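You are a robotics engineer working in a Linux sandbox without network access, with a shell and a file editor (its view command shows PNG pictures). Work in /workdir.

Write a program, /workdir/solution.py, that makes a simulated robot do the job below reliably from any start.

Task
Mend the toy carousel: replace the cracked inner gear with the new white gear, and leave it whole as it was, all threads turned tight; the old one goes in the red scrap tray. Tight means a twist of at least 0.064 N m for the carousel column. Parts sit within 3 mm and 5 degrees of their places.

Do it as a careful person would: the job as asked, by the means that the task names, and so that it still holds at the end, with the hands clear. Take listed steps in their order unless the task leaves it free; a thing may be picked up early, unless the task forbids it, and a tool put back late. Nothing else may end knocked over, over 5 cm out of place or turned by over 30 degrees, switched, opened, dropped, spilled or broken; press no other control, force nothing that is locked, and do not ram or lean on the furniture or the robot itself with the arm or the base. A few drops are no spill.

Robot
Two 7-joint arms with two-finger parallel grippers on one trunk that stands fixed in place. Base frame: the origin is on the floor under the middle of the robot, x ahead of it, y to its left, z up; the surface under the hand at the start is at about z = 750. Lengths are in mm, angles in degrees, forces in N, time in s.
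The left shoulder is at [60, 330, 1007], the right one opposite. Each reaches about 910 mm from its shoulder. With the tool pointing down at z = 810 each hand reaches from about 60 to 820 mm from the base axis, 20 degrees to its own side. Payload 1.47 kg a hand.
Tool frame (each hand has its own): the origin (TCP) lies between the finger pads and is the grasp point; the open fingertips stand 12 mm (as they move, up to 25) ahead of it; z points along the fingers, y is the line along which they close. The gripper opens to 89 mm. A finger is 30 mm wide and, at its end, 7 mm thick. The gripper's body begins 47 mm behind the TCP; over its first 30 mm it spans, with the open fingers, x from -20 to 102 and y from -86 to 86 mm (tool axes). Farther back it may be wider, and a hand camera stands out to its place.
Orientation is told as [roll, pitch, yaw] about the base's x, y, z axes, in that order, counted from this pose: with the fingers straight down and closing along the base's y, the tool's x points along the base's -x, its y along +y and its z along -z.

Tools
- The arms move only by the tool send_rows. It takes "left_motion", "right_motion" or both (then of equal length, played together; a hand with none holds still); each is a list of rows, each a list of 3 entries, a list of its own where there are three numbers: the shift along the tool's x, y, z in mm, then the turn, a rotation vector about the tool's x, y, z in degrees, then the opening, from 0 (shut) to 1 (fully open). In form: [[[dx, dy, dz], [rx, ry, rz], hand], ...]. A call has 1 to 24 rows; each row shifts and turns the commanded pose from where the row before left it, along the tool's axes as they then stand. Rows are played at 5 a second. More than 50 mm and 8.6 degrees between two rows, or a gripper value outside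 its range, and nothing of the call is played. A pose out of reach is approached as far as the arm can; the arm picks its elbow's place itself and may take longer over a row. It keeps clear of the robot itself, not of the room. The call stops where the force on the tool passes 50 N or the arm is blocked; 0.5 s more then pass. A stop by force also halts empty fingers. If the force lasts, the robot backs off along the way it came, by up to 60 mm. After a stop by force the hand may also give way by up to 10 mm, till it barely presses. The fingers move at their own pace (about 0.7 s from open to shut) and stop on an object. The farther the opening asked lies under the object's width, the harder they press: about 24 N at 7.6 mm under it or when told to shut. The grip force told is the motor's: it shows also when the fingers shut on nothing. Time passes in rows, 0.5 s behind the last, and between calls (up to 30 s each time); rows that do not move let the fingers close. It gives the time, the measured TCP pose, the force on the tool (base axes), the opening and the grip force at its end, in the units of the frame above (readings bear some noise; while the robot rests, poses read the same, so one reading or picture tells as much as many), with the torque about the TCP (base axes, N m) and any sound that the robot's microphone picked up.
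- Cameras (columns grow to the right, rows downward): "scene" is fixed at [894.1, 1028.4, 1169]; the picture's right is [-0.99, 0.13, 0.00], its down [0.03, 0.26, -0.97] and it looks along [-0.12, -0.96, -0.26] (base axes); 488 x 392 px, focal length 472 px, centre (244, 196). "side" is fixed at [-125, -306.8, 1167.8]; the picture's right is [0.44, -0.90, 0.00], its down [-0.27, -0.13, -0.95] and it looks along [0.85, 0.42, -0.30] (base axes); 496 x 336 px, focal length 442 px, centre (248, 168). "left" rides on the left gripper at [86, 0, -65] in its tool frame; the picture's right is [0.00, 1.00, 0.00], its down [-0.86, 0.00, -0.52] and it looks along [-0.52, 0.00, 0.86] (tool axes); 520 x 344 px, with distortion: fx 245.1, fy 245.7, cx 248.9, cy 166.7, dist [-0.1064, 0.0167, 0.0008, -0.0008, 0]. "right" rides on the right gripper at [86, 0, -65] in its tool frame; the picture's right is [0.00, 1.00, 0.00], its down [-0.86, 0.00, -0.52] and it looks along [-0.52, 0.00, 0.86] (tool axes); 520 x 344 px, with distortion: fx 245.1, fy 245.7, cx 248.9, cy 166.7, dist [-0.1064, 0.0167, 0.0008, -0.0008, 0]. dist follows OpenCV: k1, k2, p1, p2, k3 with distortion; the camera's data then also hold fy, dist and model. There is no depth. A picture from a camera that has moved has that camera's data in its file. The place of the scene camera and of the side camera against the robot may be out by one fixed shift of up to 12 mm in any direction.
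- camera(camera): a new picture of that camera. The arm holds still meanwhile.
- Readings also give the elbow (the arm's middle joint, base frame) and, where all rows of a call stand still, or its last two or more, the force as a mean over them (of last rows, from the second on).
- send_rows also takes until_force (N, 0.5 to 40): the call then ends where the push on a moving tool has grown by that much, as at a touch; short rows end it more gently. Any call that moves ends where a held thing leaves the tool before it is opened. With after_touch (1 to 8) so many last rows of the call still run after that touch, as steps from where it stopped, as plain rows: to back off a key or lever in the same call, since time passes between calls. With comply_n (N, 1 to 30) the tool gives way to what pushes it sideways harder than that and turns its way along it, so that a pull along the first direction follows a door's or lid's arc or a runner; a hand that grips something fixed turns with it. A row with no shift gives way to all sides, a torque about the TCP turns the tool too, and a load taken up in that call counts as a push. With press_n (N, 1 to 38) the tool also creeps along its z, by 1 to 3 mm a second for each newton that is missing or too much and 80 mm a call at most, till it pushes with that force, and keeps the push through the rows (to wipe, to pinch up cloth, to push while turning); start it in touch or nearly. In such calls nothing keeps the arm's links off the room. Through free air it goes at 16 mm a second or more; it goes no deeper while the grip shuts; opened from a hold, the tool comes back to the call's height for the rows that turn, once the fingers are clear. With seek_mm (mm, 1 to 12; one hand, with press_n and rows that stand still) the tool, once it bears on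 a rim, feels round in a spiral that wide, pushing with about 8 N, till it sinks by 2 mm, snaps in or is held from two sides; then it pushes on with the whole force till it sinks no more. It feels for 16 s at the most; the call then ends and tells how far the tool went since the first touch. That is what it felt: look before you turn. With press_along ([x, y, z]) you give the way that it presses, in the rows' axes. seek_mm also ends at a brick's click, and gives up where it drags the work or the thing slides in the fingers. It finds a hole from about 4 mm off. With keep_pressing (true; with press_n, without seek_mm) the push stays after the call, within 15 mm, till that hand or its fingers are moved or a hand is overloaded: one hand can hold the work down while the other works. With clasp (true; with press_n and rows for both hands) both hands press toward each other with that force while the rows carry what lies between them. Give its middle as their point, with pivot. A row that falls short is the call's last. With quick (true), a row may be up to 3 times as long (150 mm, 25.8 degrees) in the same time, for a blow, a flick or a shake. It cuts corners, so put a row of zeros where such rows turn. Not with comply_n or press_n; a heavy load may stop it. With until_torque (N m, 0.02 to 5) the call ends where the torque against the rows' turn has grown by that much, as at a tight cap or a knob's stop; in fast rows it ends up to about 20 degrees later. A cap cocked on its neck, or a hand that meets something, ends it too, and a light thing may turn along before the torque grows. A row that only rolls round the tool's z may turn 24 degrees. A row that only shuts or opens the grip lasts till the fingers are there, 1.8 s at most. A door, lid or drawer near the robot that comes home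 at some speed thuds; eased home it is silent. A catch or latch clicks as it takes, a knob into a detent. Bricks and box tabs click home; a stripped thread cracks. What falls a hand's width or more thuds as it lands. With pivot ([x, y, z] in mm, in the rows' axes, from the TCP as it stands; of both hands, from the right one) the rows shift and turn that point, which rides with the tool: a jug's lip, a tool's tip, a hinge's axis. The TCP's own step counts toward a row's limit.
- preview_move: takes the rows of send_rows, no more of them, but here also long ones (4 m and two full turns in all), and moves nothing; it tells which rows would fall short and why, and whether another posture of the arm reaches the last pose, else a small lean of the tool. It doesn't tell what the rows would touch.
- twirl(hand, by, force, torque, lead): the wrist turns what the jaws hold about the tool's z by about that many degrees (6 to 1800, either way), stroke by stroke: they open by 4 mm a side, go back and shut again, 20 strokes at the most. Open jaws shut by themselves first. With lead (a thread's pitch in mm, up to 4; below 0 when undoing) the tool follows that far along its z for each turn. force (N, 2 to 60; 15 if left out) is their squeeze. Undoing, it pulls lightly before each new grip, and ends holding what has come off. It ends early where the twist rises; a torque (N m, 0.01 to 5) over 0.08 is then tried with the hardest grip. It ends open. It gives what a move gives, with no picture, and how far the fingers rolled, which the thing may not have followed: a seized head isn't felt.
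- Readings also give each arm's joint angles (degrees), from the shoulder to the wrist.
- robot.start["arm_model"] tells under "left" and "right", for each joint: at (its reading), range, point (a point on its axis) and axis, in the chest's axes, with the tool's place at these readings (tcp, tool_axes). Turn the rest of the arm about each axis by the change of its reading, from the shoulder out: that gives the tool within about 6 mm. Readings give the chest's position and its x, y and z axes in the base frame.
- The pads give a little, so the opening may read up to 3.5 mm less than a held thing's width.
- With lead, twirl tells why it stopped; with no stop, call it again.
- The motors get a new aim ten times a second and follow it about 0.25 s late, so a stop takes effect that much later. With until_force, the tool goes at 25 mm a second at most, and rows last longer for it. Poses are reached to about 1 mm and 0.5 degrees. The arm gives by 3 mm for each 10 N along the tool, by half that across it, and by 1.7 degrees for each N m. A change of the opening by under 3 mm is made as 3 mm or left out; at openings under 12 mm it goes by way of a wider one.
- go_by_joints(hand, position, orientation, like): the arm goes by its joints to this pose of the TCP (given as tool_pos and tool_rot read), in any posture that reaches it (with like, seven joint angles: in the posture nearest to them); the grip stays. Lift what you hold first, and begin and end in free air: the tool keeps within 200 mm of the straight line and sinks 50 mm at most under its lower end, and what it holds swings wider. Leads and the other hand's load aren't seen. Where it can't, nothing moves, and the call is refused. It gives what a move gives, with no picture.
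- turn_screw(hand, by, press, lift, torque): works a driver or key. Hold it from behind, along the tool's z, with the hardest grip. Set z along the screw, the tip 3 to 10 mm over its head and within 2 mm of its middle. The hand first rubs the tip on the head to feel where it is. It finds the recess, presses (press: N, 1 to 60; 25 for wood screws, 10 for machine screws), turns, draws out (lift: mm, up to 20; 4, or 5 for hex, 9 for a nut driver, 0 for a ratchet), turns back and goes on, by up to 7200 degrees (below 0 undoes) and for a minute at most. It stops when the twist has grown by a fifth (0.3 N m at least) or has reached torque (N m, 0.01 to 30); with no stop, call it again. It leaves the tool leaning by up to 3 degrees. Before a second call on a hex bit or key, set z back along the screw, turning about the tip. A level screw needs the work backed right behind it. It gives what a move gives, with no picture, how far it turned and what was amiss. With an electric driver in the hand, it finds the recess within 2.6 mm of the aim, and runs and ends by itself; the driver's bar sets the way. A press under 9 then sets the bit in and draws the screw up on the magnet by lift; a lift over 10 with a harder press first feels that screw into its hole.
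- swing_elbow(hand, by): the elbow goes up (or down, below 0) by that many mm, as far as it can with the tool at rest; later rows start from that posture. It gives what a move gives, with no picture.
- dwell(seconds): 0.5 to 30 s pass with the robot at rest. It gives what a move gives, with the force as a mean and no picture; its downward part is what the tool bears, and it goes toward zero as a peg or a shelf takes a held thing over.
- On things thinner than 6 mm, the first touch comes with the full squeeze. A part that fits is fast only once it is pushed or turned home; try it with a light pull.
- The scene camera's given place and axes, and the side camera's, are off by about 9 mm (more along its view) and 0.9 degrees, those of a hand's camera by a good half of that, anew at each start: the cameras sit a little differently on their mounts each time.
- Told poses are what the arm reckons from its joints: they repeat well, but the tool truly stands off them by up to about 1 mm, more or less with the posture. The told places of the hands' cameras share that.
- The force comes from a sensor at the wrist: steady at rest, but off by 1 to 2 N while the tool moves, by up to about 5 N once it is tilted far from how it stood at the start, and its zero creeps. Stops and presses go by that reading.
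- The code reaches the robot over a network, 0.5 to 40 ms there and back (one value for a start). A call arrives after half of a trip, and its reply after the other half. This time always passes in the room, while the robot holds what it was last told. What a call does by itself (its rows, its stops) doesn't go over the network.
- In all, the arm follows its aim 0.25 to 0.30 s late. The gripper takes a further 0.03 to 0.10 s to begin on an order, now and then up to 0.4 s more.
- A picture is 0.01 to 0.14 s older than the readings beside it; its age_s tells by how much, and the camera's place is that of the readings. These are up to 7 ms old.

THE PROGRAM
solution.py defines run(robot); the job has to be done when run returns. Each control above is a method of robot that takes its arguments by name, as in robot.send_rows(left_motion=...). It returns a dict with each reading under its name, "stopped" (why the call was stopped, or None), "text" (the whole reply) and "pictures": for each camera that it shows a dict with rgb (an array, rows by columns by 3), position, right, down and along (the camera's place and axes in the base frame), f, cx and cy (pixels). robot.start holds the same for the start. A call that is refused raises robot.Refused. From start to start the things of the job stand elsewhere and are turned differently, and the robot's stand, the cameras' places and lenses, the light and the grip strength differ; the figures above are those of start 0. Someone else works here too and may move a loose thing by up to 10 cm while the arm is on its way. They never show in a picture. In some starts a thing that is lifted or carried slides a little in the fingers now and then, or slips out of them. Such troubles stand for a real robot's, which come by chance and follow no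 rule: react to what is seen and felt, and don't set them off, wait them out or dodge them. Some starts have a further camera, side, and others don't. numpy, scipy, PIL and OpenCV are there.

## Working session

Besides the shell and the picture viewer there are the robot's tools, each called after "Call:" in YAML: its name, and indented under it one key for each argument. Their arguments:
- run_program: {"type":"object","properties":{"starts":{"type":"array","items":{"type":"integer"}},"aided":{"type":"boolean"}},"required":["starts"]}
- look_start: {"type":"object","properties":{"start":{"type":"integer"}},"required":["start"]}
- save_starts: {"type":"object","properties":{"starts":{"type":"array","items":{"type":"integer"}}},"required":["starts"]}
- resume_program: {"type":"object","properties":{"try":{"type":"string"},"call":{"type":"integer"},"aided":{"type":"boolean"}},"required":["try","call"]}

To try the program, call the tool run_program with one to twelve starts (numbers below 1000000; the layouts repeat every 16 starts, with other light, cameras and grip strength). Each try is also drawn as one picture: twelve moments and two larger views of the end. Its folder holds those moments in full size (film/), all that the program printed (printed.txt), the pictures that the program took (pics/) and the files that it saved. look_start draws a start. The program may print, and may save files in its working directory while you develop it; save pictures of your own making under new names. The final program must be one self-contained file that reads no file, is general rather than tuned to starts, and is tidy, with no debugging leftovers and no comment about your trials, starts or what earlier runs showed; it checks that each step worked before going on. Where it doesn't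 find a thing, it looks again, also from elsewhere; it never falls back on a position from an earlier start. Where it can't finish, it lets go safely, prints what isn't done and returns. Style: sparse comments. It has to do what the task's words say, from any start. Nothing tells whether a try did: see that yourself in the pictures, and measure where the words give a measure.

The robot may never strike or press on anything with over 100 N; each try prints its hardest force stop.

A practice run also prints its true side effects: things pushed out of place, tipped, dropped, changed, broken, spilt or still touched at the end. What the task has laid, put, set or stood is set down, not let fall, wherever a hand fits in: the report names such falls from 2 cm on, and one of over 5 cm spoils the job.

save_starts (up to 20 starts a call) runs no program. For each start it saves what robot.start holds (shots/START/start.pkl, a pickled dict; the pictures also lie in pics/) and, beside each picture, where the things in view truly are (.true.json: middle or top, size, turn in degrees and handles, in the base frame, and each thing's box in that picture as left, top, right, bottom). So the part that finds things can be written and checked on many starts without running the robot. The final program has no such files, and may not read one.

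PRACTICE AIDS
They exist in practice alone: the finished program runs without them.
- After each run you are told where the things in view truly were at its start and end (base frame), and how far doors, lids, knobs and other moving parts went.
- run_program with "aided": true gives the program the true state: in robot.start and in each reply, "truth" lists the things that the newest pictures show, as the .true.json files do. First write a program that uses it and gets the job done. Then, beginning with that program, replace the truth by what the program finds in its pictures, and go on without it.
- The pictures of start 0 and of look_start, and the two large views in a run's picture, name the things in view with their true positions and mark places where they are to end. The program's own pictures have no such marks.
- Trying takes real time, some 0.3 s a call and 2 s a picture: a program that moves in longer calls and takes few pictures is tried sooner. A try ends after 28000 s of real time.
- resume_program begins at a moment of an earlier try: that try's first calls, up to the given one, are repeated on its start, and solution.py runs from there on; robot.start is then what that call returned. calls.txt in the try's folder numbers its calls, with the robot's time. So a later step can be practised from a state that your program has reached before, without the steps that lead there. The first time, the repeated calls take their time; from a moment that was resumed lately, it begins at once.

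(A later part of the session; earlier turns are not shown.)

View /workdir/dev/v.png

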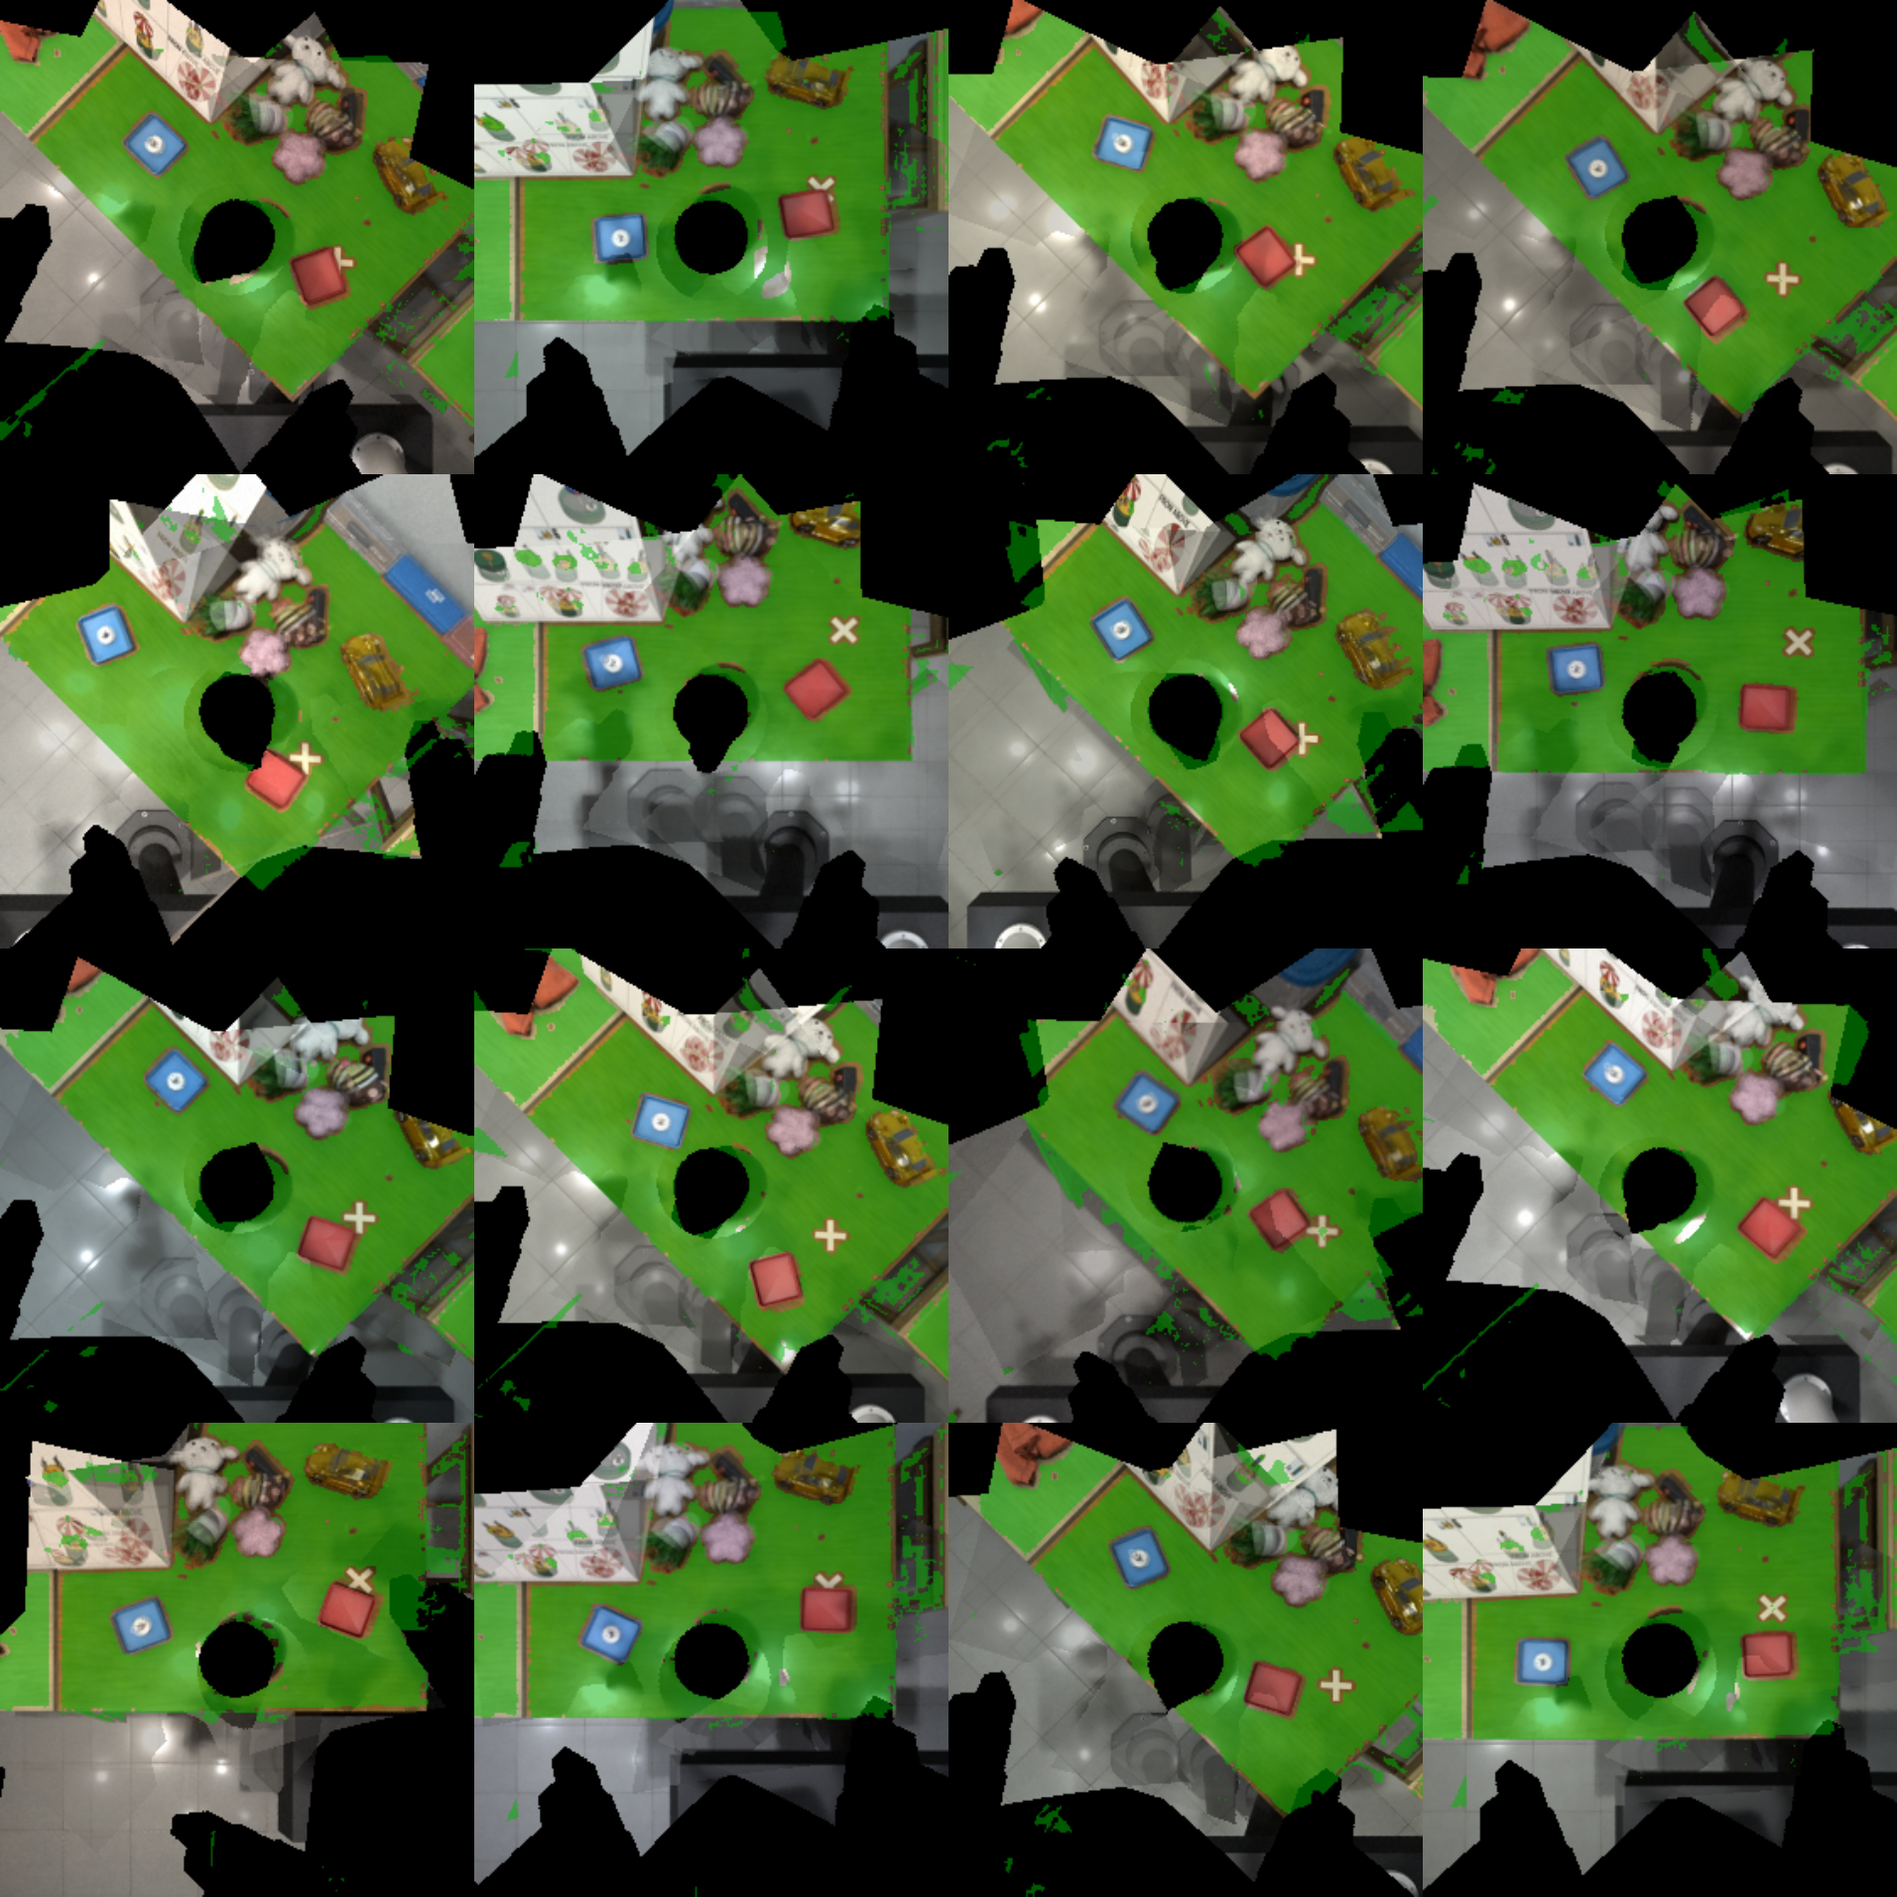

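```bash
cd /workdir; ls; ls src dev; wc -l src/*; cat src/a_head.py src/b_parts.py
```

```text
dev
pics
runs
shots
solution.py
src
start0
dev:
build.sh
cal.pkl
cal0.py
cal1.py
cal2.py
cal3.py
cal4.py
col.py
core.py
crop.py
e1.py
e10.py
e11.py
e12.py
e13.py
e2.py
e3.py
e4.py
e5.py
e6.py
e7.py
e8.py
e9.py
geo.py
lib.py
lst.py
m_left.png
m_right.png
m_scene.png
m_side.png
mk.sh
mont.py
s1
t1.py
t2.py
t3.py
t4.py
t5.py
t6.py
v.png
v2.png
vote.py
vt.py

src:
a_head.py
b_parts.py
c_view.py
d_scene.py
e_arm.py
f_job.py
   74 src/a_head.py
  145 src/b_parts.py
  210 src/c_view.py
  108 src/d_scene.py
  135 src/e_arm.py
  572 src/f_job.py
 1244 total
"""Mend the toy carousel: take it apart, swap the cracked gear for the white one, rebuild it."""
from dataclasses import dataclass

import cv2
import numpy as np
from scipy import ndimage
from scipy.optimize import least_squares
from scipy.spatial.transform import Rotation

TABLE = 750.0
FULL_OPEN = 88.7
DOWN = np.diag([-1.0, 1.0, -1.0])


class Stuck(Exception):
    pass


def wrap(angle, period=360.0):
    return (angle + period / 2) % period - period / 2


def norm(v):
    return np.linalg.norm(v, axis=-1)


def at(xy, z):
    return np.array([xy[0], xy[1], z], float)


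def heading(degrees):
    a = np.radians(degrees)
    return np.stack([np.cos(a), np.sin(a)], -1)


def bearing(v):
    return np.degrees(np.arctan2(v[..., 1], v[..., 0]))


def circle(radius, z, degrees):
    xy = radius * heading(degrees)
    return np.concatenate([xy, np.full(xy.shape[:-1] + (1,), float(z))], -1)


def grid(centre, half, step):
    ticks = step * np.arange(-(half // step), half // step + 1)
    return np.stack(np.meshgrid(ticks, ticks, indexing="ij"), -1).reshape(-1, 2) + centre[:2]


def ramp(x, zero, one):
    return np.clip((x - zero) / (one - zero), 0, 1)


def tool_axes(roll, pitch, yaw):
    return Rotation.from_euler("xyz", [roll, pitch, yaw], degrees=True).as_matrix() @ DOWN


# A part's pose is [x, y, z of its foot, yaw, lean about x, lean about y].
def upright(xy, z, yaw=0.0):
    return np.array([xy[0], xy[1], z, yaw, 0, 0], float)


def pose_axes(pose):
    return Rotation.from_euler("zxy", pose[3:], degrees=True).as_matrix()


def placed(points, pose):
    return points @ pose_axes(pose).T + pose[:3]


def lean(pose):
    return norm(pose[4:])


# ---------------------------------------------------------------- the parts

@dataclass(frozen=True)
class Ring:
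    """A painted upright tube; a part's shape is a few of these."""
    paint: str
    outer: float
    low: float
    high: float
    inner: float = 0.0
    x: float = 0.0
    y: float = 0.0


@dataclass(frozen=True)
class Part:
    name: str
    shape: tuple
    seat: float = 0.0    # its foot over the table when built in
    entry: float = 0.0   # its foot over the table where it first meets the spindle, pin or peg
    grip: float = 0.0    # the TCP over its foot
    width: float = 0.0   # between the fingers

    @property
    def radius(self):
        return max(ring.outer for ring in self.shape)

    @property
    def height(self):
        return max(ring.high for ring in self.shape)


def gear(name, paint):
    shape = (Ring(paint, 19, 0, 6), Ring(paint, 6.8, 6, 24.5, 1.9), Ring("bore", 1.9, 6, 24.5))
    return Part(name, shape, seat=20, entry=42, grip=33.5, width=14)


PIN_RADIUS = 35.7
BASE = Part("base", (Ring("green", 70, 0, 28, 60.5), Ring("green", 65, 28, 35, 60.5),
                     Ring("grey", 60.5, 0, 20), Ring("plain", 4, 20, 96), Ring("plain", 3, 96, 108)))
MOTOR = Ring("tan", 5.5, 20, 27, x=29.3, y=-24.3)
OLD_GEAR = gear("cracked gear", "tan")
NEW_GEAR = gear("white gear", "white")
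WHEEL = Part("drive wheel", (Ring("blue", 8, 0, 12), Ring("blue", 28, 12, 18.2),
                             Ring("blue", 11, 18.2, 54, 4), Ring("bore", 4, 18.2, 54)),
             seat=20, entry=109, grip=57.5, width=21.5)
COVER = Part("cover", (Ring("green", 69.8, 0, 28.5, 12), Ring("gold", 21, 28.5, 43, 12),
                       Ring("plain", 12, 0, 43)),
             seat=28, entry=108, grip=54.4, width=42)
PLATFORM = Part("platform", (Ring("yellow", 76, 0, 5), Ring("gold", 16, 5, 21.5, 4.2),
                             Ring("bore", 4.2, 5, 21.5)),
                seat=74, entry=108, grip=31.3, width=32)
COLUMN = Part("column", (Ring("gold", 15, 0, 14), Ring("teal", 15, 14, 62), Ring("gold", 15, 62, 70),
                         Ring("gold", 6, 70, 76), Ring("gold", 3.5, 76, 84)),
              seat=96, entry=108, grip=68, width=30)
CANOPY = Part("canopy", (Ring("plain", 80, 0, 11), Ring("plain", 55, 11, 28), Ring("plain", 12, 28, 65)),
              seat=158, entry=181, grip=69, width=22.8)
HORSE_RADIUS, HORSE_HEIGHT = 58.0, 63.0
ROOF_RIM, ROOF_SLOPE = 10.5, 0.42


def lifted(part, by, x=0.0):
    return tuple(Ring(r.paint, r.outer, r.low + by, r.high + by, r.inner, r.x + x, r.y) for r in part.shape)


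def first_hit(shape, eye, rays):
    """The distance along each unit ray to the shape, and the paint that it meets."""
    depth, paint = np.full(len(rays), np.inf), np.full(len(rays), "", object)
    flat = (rays[:, :2] ** 2).sum(1) + 1e-12
    for ring in shape:
        start = eye[:2] - (ring.x, ring.y)
        middle = -(rays[:, :2] @ start) / flat
        miss = start @ start - flat * middle ** 2
        outer, inner = (np.sqrt(np.maximum(r * r - miss, 0) / flat) for r in (ring.outer, ring.inner))
        ends = np.sort(np.subtract([ring.low, ring.high], eye[2]) / (rays[:, 2:] + 1e-12))
        enter = np.maximum(ends[:, 0], middle - outer)
        enter = np.where(abs(enter - middle) < inner, middle + inner, enter)
        hit = (enter < np.minimum(ends[:, 1], middle + outer)) & (enter < depth)
        depth[hit], paint[hit] = enter[hit], ring.paint
    return depth, paint


@dataclass
class Outline:
    """Points on the visible edges of a part, in its own frame, with the paint on either side."""
    points: np.ndarray
    across: np.ndarray
    ahead: np.ndarray
    behind: np.ndarray

    def only(self, keep):
        return Outline(self.points[keep], self.across[keep], self.ahead[keep], self.behind[keep])


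def outline_of(shape, eye):
    points, along = [], []
    rims = {(ring.x, ring.y, r, z) for ring in shape for r in (ring.inner, ring.outer)
            for z in (ring.low, ring.high) if r}
    for x, y, r, z in sorted(rims):
        angles = np.linspace(0, 360, int(np.clip(3 * r, 16, 90)), endpoint=False)
        points.append(circle(r, z, angles) + (x, y, 0))
        along.append(circle(1, 0, angles + 90))
    for ring in shape:
        away = eye[:2] - (ring.x, ring.y)
        if norm(away) > ring.outer:
            sides = bearing(away) + np.degrees(np.arccos(ring.outer / norm(away))) * np.array([-1, 1])
            for z in np.arange(ring.low + 2, ring.high - 1, 2.5):
                points.append(circle(ring.outer, z, sides) + (ring.x, ring.y, 0))
                along.append(np.array([[0, 0, 1.0]] * 2))
    points, along = np.vstack(points), np.vstack(along)
    distance = norm(points - eye)
    rays = (points - eye) / distance[:, None]
    across = np.cross(rays, along)
    across /= norm(across)[:, None]
    (depth_a, ahead), (depth_b, behind) = (first_hit(shape, eye, rays + side * across) for side in (0.002, -0.002))
    _, far_ahead = first_hit(shape, eye, rays + 0.008 * across)
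    _, far_behind = first_hit(shape, eye, rays - 0.008 * across)
    keep = (ahead != behind) & (np.maximum(depth_a, depth_b) > distance - 2.5)
    keep &= (ahead == far_ahead) & (behind == far_behind) & (ahead != "plain") & (behind != "plain")
    return Outline(points, across, ahead, behind).only(keep)


def canopy_outline(eye):
    """The seams between the stripes and the rim; a red stripe begins at yaw 0."""
    points, along, ahead, behind = [], [], [], []
    for k in range(12):
        stripe, before = ("red", "white") if k % 2 == 0 else ("white", "red")
        for r in np.linspace(26, 75, 9):
            points.append(circle(r, ROOF_RIM + (80 - r) * ROOF_SLOPE, 30.0 * k))
            along.append(circle(1, -ROOF_SLOPE, 30.0 * k))
            ahead.append(before)
            behind.append(stripe)
        for angle in 30.0 * k + np.linspace(5, 25, 4):
            points.append(circle(80, ROOF_RIM, angle))
            along.append(circle(1, 0, angle + 90))
            ahead.append("")
            behind.append(stripe)
    points = np.array(points)
    across = np.cross(points - eye, along)
    outline = Outline(points, across / norm(across)[:, None], np.array(ahead, object), np.array(behind, object))
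    outward = ((eye - points)[:, :2] * points[:, :2]).sum(1) / norm(points[:, :2])
    rise = eye[2] - points[:, 2]
    return outline.only((rise > -0.6 * outward) & ((outline.ahead != "") | (outward < 0.05 * rise)))
```

```bash
cd /workdir; cat src/c_view.py src/d_scene.py
```

```text
# ---------------------------------------------------------------- pictures

class View:
    """A picture with its camera's model, corrected by `mount` (shift and turn in the camera's axes)."""

    def __init__(self, picture, mount=np.zeros(6), gains=np.ones(3)):
        self.picture = picture
        self.rgb = np.asarray(picture["rgb"], np.float32)[..., :3]
        self.focal = np.array([picture["f"], picture.get("fy") or picture["f"]])
        self.centre = np.array([picture["cx"], picture["cy"]])
        self.lens = list(picture.get("dist", np.zeros(5)))
        self.aim(mount)
        self.clear = np.pad(np.ones(np.subtract(self.rgb.shape[:2], 6), np.float32), 3)
        self.light = (self.rgb / 255) ** 2.2
        self.tint(gains)

    def aim(self, mount):
        told = np.array([self.picture[k] for k in ("right", "down", "along")], float).T
        self.eye = np.array(self.picture["position"], float) + told @ mount[:3]
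        self.axes = told @ Rotation.from_rotvec(mount[3:6], degrees=True).as_matrix()
        return self

    def tint(self, gains):
        smooth = cv2.GaussianBlur(self.rgb, (0, 0), 0.7) * np.float32(gains)
        self.hue, _, self.value = cv2.split(cv2.cvtColor(smooth, cv2.COLOR_RGB2HSV))
        self.saturation = (self.value - smooth.min(2)) / (self.value + 6)
        self.paints = {}

    def paint(self, name):
        """How much each pixel looks like this paint, from 0 to 1."""
        if name not in self.paints:
            if name in HUES:
                middle, spread, blur, least = HUES[name]
                match = ramp(abs(wrap(self.hue - middle)), spread + blur, spread)
                match = match * ramp(self.saturation, least / 2, least)
            elif name in ("white", "grey"):
                match = ramp(self.saturation, 0.24, 0.12)
                if name == "white":
                    match = match * ramp(self.value / (ndimage.grey_erosion(self.value, 15) + 1), 0.7, 1.3)
            elif name == "teal":
                match = np.maximum(ramp(abs(self.hue - 170), 110, 85), ramp(self.saturation, 0.3, 0.1) * 0.7)
                match = match * (1 - self.paint("blue"))
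            elif name == "bore":
                match = ramp(self.value / (ndimage.grey_closing(self.value, 25) + 1), 0.8, 0.5)
            else:
                match = np.zeros_like(self.value)
            self.paints[name] = match.astype(np.float32)
        return self.paints[name]

    def project(self, points):
        local = (points - self.eye) @ self.axes
        depth = np.maximum(local[..., 2], 1.0)
        x, y = local[..., 0] / depth, local[..., 1] / depth
        k1, k2, p1, p2, k3 = self.lens
        r2 = x * x + y * y
        near = np.minimum(r2, 2.5)
        scale = 1 + near * (k1 + near * (k2 + near * k3))
        u = x * scale + 2 * p1 * x * y + p2 * (near + 2 * x * x)
        v = y * scale + 2 * p2 * x * y + p1 * (near + 2 * y * y)
        return np.clip(np.stack([u, v], -1) * self.focal + self.centre, -3000, 3000)

    def sample(self, image, pixels):
        flat = pixels.reshape(-1, pixels.shape[-2], 2).astype(np.float32)
        return cv2.remap(image, flat, None, cv2.INTER_LINEAR).reshape(pixels.shape[:-1] + image.shape[2:])

    def hide(self, points):
        """Leave out what lies behind the hull of these points."""
        hull = cv2.convexHull(np.round(self.project(points)).astype(np.int32))
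        cv2.fillConvexPoly(self.clear, hull, 0)
        cv2.polylines(self.clear, [hull], True, 0, 4)

    def hide_fingers(self, tcp, axes, opening):
        # each block has two ends: half its width, its thickness, its place along the tool
        for block in (((12, 9, 25), (12, 9, -15)), ((17, 16, 6), (17, 16, -25)), ((22, 22, -16), (22, 50, -48))):
            for side in (-1, 1):
                corners = [(x, side * (opening / 2 + y), z)
                           for half, thick, z in block for x in (-half, half) for y in (0, thick)]
                self.hide(np.array(corners) @ axes.T + tcp)

    def hide_part(self, part, pose):
        angles = np.arange(0, 360, 10.0)
        for ring in part.shape:
            self.hide(placed(np.vstack([circle(ring.outer + 1, z, angles) for z in (ring.low, ring.high)]), pose))


# middle hue, half width, soft margin, least saturation
HUES = {"red": (357, 9, 6, 0.4), "wood": (39, 10, 4, 0.2), "gold": (44, 14, 15, 0.35), "tan": (46, 12, 10, 0.3),
        "yellow": (53, 8, 4, 0.25), "green": (150, 22, 15, 0.2), "blue": (215, 14, 10, 0.35)}


WARM = ("gold", "yellow", "")


def outline_in(view, shape, pose):
    eye = (view.eye - pose[:3]) @ pose_axes(pose)
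    return canopy_outline(eye) if shape is CANOPY.shape else outline_of(shape, eye)


def paint_lead(view, outline, pixels):
    """How much more these pixels (..., point, 2) look like each point's paint ahead than the one behind."""
    lead = np.zeros(pixels.shape[:-1], np.float32)
    for name in set(outline.ahead) | set(outline.behind):
        sign = (outline.ahead == name).astype(np.float32) - (outline.behind == name)
        if name:
            lead[..., sign != 0] += sign[sign != 0] * view.sample(view.paint(name), pixels[..., sign != 0, :])
    return lead


def likeness(view, outline, pose, shifts, gap):
    """How well the outline fits the picture at each sideways shift, from 0 to 1."""
    moves = np.pad(shifts, ((0, 0), (0, 1)))[:, None]
    ahead, behind = (view.project(placed(outline.points + side * outline.across, pose) + moves)
                     for side in (gap, -gap))
    clear = view.sample(view.clear, ahead) * view.sample(view.clear, behind)
    contrast = np.clip(paint_lead(view, outline, ahead) - paint_lead(view, outline, behind), -1, 1)
    telling = ~(np.isin(outline.ahead, WARM) & np.isin(outline.behind, WARM))
    telling |= (outline.ahead == "yellow") & (outline.behind == "") | (outline.ahead == "") & (outline.behind == "yellow")
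    return (contrast * clear) @ telling / np.maximum(clear @ telling, 0.4 * telling.sum() + 1)


def edge_marks(view, outline, pose, span):
    """The picture's edges next to the outline: the points kept, their pixels and their normals."""
    pixels = view.project(placed(outline.points, pose))
    normal = view.project(placed(outline.points + 0.1 * outline.across, pose)) - pixels
    normal /= norm(normal)[:, None] + 1e-9
    steps = np.arange(-span - 2.5, span + 2.6, 0.5)
    line = pixels + steps[:, None, None] * normal
    profile = sum(view.sample(view.light, line + side * normal[:, ::-1] * (1, -1)) for side in (-1, 0, 1)) / 3
    slope = norm(profile[7:-3] - profile[3:-7]) / (norm(profile).mean(0) + 0.003)
    lead = paint_lead(view, outline, line)
    weight = 0.12 + np.clip(lead[10:] - lead[:-10], -0.1, 1)
    padded = np.pad(slope, ((1, 1), (0, 0)), constant_values=9)
    peak = (slope >= padded[2:]) & (slope >= padded[:-2]) & (slope > 0.12)
    score = peak * np.sqrt(slope) * weight
    best, each = score.argmax(0), np.arange(len(pixels))
    before, top, after = (padded[best + k, each] for k in range(3))
    offset = steps[5:-5][best] + 0.25 * (before - after) / np.minimum(before - 2 * top + after, -1e-6)
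    marks = pixels + offset[:, None] * normal
    keep = (score[best, each] > 0.04) & (view.sample(view.clear, marks) > 0.9)
    return outline.points[keep], marks[keep], normal[keep]


def misses(view, marks, pose):
    points, pixels, normal = marks
    return ((view.project(placed(points, pose)) - pixels) * normal).sum(1)


# The ways in which a pose may differ from the guess, one to a row.
STANDING = np.diag([20, 20, 0.3, 0, 0, 0])[:3]
LOOSE = np.diag([10, 10, 6, 0, 4, 4])[[0, 1, 2, 4, 5]]


def refine(view, shape, guess, slack=STANDING):
    """Fit the shape to the picture's edges; gives the pose and how alike they are then."""
    if shape is CANOPY.shape or MOTOR in shape:
        slack = np.vstack([slack, [0, 0, 0, 10, 0, 0]])
    change, pose = np.zeros(len(slack)), guess
    for span in (5, 3, 2):
        outline = outline_in(view, shape, pose)
        marks = edge_marks(view, outline, pose, span) if len(outline.points) > 8 else ((),)
        if len(marks[0]) < 10:
            return pose, 0.0
        change = least_squares(lambda c: np.r_[soften(misses(view, marks, guess + c @ slack), span / 4), c],
                               change, x_scale=1 / np.maximum(norm(slack), 1), max_nfev=25).x
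        pose = guess + change @ slack
    gap = max(1.2, norm(view.eye - pose[:3]) / 130)
    return pose, likeness(view, outline, pose, np.zeros((1, 2)), gap)[0]


def soften(errors, scale):
    return np.sign(errors) * np.sqrt(np.log1p((errors / scale) ** 2))


def spot(view, shape, guess, radius, slack=STANDING):
    """Search within `radius` of the guess and refine the best match."""
    candidates = []
    for tile in grid(guess, radius + 24, 50):
        pose = np.r_[tile, guess[2:]]
        if view.sample(view.clear, view.project(placed(circle(30, 20, np.arange(0, 360, 45.0)), pose))).any():
            candidates.append(best_shift(view, shape, pose, min(radius, 25)))
    candidates.sort(key=lambda c: -c[1])
    fits = [refine(view, shape, pose, slack) for pose, score in candidates[:3] if score > 0.7 * candidates[0][1] > 0]
    return max(fits, key=lambda fit: fit[1], default=(guess, 0.0))


def best_shift(view, shape, pose, half):
    shifts = grid(np.zeros(2), half, 2.5 if half > 8 else 1.25)
    if shape is CANOPY.shape:
        waves = stripe_waves(view, np.pad(shifts, ((0, 0), (0, 1))) + pose[:3])
        best = abs(waves).argmax()
        yaw = pose[3] + wrap(np.degrees(np.angle(waves[best])) / 6 - 15 - pose[3], 60)
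        return np.r_[pose[:2] + shifts[best], pose[2], yaw, pose[4:]], abs(waves[best])
    outline = outline_in(view, shape, pose)
    if len(outline.points) < 8:
        return pose, 0.0
    scores = likeness(view, outline.only(slice(None, None, 1 + len(outline.points) // 120)), pose, shifts,
                      2.2 if half > 8 else 1.4)
    return np.r_[pose[:2] + shifts[scores.argmax()], pose[2:]], scores.max()


def stripe_waves(view, feet):
    """The six-fold swing of red around a canopy with its foot at each of these places."""
    angles = np.arange(0, 360, 7.5)
    rings = np.vstack([circle(r, ROOF_RIM + (80 - r) * ROOF_SLOPE, angles) for r in (32, 52, 73)])
    pixels = view.project(feet[:, None] + rings)
    swing = (view.sample(view.paint("red"), pixels) - view.sample(view.paint("white"), pixels))
    swing *= view.sample(view.clear, pixels)
    return swing @ np.tile(np.exp(6j * np.radians(angles)), 3) / len(rings) * np.pi / 2


def find_canopy(views):
    """The best place for the canopy on the whole carousel in any of these views, and how striped it is."""
    feet = np.pad(grid(np.array([500.0, 0.0]), 900, 8), ((0, 0), (0, 1)), constant_values=TABLE + CANOPY.seat)
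    feet = feet[(feet[:, 0] > 100) & (feet[:, 0] < 950)]
    strength = [np.concatenate([abs(stripe_waves(view, batch)) for batch in np.array_split(feet, 12)])
                for view in views]
    strength = np.max(strength, axis=0)
    return feet[strength.argmax(), :2], strength.max()


def calibrate(views, poses):
    """The hand camera's mounting error and the canopy's pose that best explain its fits in all views."""
    sets = [(view, edge_marks(view, outline_in(view, CANOPY.shape, pose), pose, 2), pose[3])
            for view, pose in zip(views, poses)]

    def errors(x):
        pose = np.r_[x[6:10], 0, 0]
        each = [misses(view.aim(x[:6]), marks, pose + (0, 0, 0, 60 * round((yaw - poses[0][3]) / 60), 0, 0))
                for view, marks, yaw in sets]
        return np.concatenate(each + [x[:6] / (20, 20, 30, 2, 2, 2), [x[8] - TABLE - CANOPY.seat]])

    x = least_squares(errors, np.r_[np.zeros(6), poses[0][:4]], loss="soft_l1", f_scale=0.5).x
    x = least_squares(errors, x, loss="cauchy", f_scale=0.5).x
    return x[:6], np.r_[x[6:10], 0, 0], np.median(abs(errors(x)))


def white_balance(views, pose):
    angles = pose[3] + 45 + 60 * np.arange(6.0)
    points = np.vstack([circle(r, ROOF_RIM + (80 - r) * ROOF_SLOPE, angles) for r in range(40, 76, 7)]) + pose[:3]
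    colours = np.vstack([view.sample(view.rgb, view.project(points)) for view in views])
    colours = colours[(colours.min(1) > 50) & (colours.max(1) < 245)]
    if len(colours) < 10:
        return np.ones(3)
    return np.clip((1.02, 1, 0.93) / np.median(colours / colours[:, 1:2], axis=0), 0.8, 1.25)


def horse_yaw(view, pose):
    """The bearing of one of the four horses on the platform, and how plainly they show."""
    angles = np.arange(0, 360, 3.0)
    rings = np.stack([circle(HORSE_RADIUS + out, 28, angles) for out in (-3, 0, 3)])
    pixels = view.project(rings + pose[:3])
    clear = view.sample(view.clear, pixels).mean(0)
    horse = 1 - view.sample(view.paint("gold"), pixels).mean(0)
    horse, clear = ((x * clear).reshape(4, -1).sum(0) for x in (horse, 1))
    wave = (horse / (clear + 0.1)) @ np.exp(4j * np.radians(angles[:30])) / 30
    return np.degrees(np.angle(wave)) / 4, abs(wave)


class TableMap:
    """What the views show in the plane of the table top."""
    STEP = 4.0

    def __init__(self, views, centre, half=560):
        side = 2 * int(half // self.STEP) + 1
        self.cells = grid(centre, half, self.STEP).reshape(side, side, 2)
        self.views = views

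    def seen(self, view, image, z):
        pixels = view.project(np.pad(self.cells, ((0, 0), (0, 0), (0, 1)), constant_values=z))
        return view.sample(image, pixels), view.sample(view.clear, pixels) > 0.9

    def bare(self):
        """Cells that are smooth wood in some view and nothing else, but for glare, in any."""
        wood, other, rough, seen = np.zeros((4,) + self.cells.shape[:2])
        for view in self.views:
            tinted = (abs(view.hue - 40) < 13) & (view.saturation < 0.78)
            is_wood = tinted & (view.saturation > 0.4)
            usual = np.median(view.value[is_wood]) if is_wood.any() else 255
            is_wood |= tinted & (view.saturation > 0.24) & (view.value > usual)
            glare = (view.saturation < 0.4) & (tinted | (view.value > 0.9 * usual))
            level = np.log(view.value + 15)
            detail = ndimage.maximum_filter(abs(level - cv2.GaussianBlur(level, (0, 0), 2)), 5)
            kinds, clear = self.seen(view, np.float32(np.dstack([is_wood, ~is_wood & ~glare, detail > 0.075])), TABLE)
            for count, kind in zip((wood, other, rough), np.moveaxis(kinds, -1, 0)):
                count += clear & (kind > 0.5)
            seen += clear
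        taken = ndimage.binary_opening((other > 0) | (wood == 0) | (rough > seen / 2), np.ones((2, 2)))
        patches, _ = ndimage.label(taken)
        return ~taken | (np.bincount(patches.ravel())[patches] < 25)

    def measure(self, known):
        """Work out the room around each cell and where the clutter is, given circles that aren't clutter."""
        bare = self.bare()
        for xy, radius in known:
            bare |= norm(self.cells - xy) < radius
        self.room = ndimage.distance_transform_edt(bare) * self.STEP
        tops, _ = ndimage.label(self.room > 12)
        top = tops == np.bincount(tops[tops > 0]).argmax()
        hull = cv2.convexHull(np.argwhere(top)[:, ::-1].astype(np.int32))
        self.own_top = cv2.fillConvexPoly(np.zeros(top.shape, np.uint8), hull, 1) > 0
        self.clutter = self.cells[self.own_top & ndimage.binary_opening(~bare, iterations=4)]

    def trays(self, paint):
        """The middles of patches of this paint that have a tray's size and shape, the likeliest first."""
        seen = [self.seen(view, view.paint(paint), TABLE + 12) for view in self.views]
        share = sum(match * clear for match, clear in seen) / (sum(clear for _, clear in seen) + 1e-3)
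        patches, count = ndimage.label(ndimage.binary_opening(ndimage.binary_fill_holes(share > 0.5), iterations=4))
        found = []
        for k in range(1, count + 1):
            cells = self.cells[patches == k].astype(np.float32)
            middle, sides, _ = cv2.minAreaRect(cells)
            short, long = np.sort(sides) + self.STEP
            flaw = abs(short - 102) + abs(long - 112) + 150 * abs(0.95 - len(cells) * self.STEP ** 2 / (short * long))
            if flaw < 70:
                found.append((flaw, np.array(middle)))
        return [middle for _, middle in sorted(found, key=lambda f: f[0])]
```

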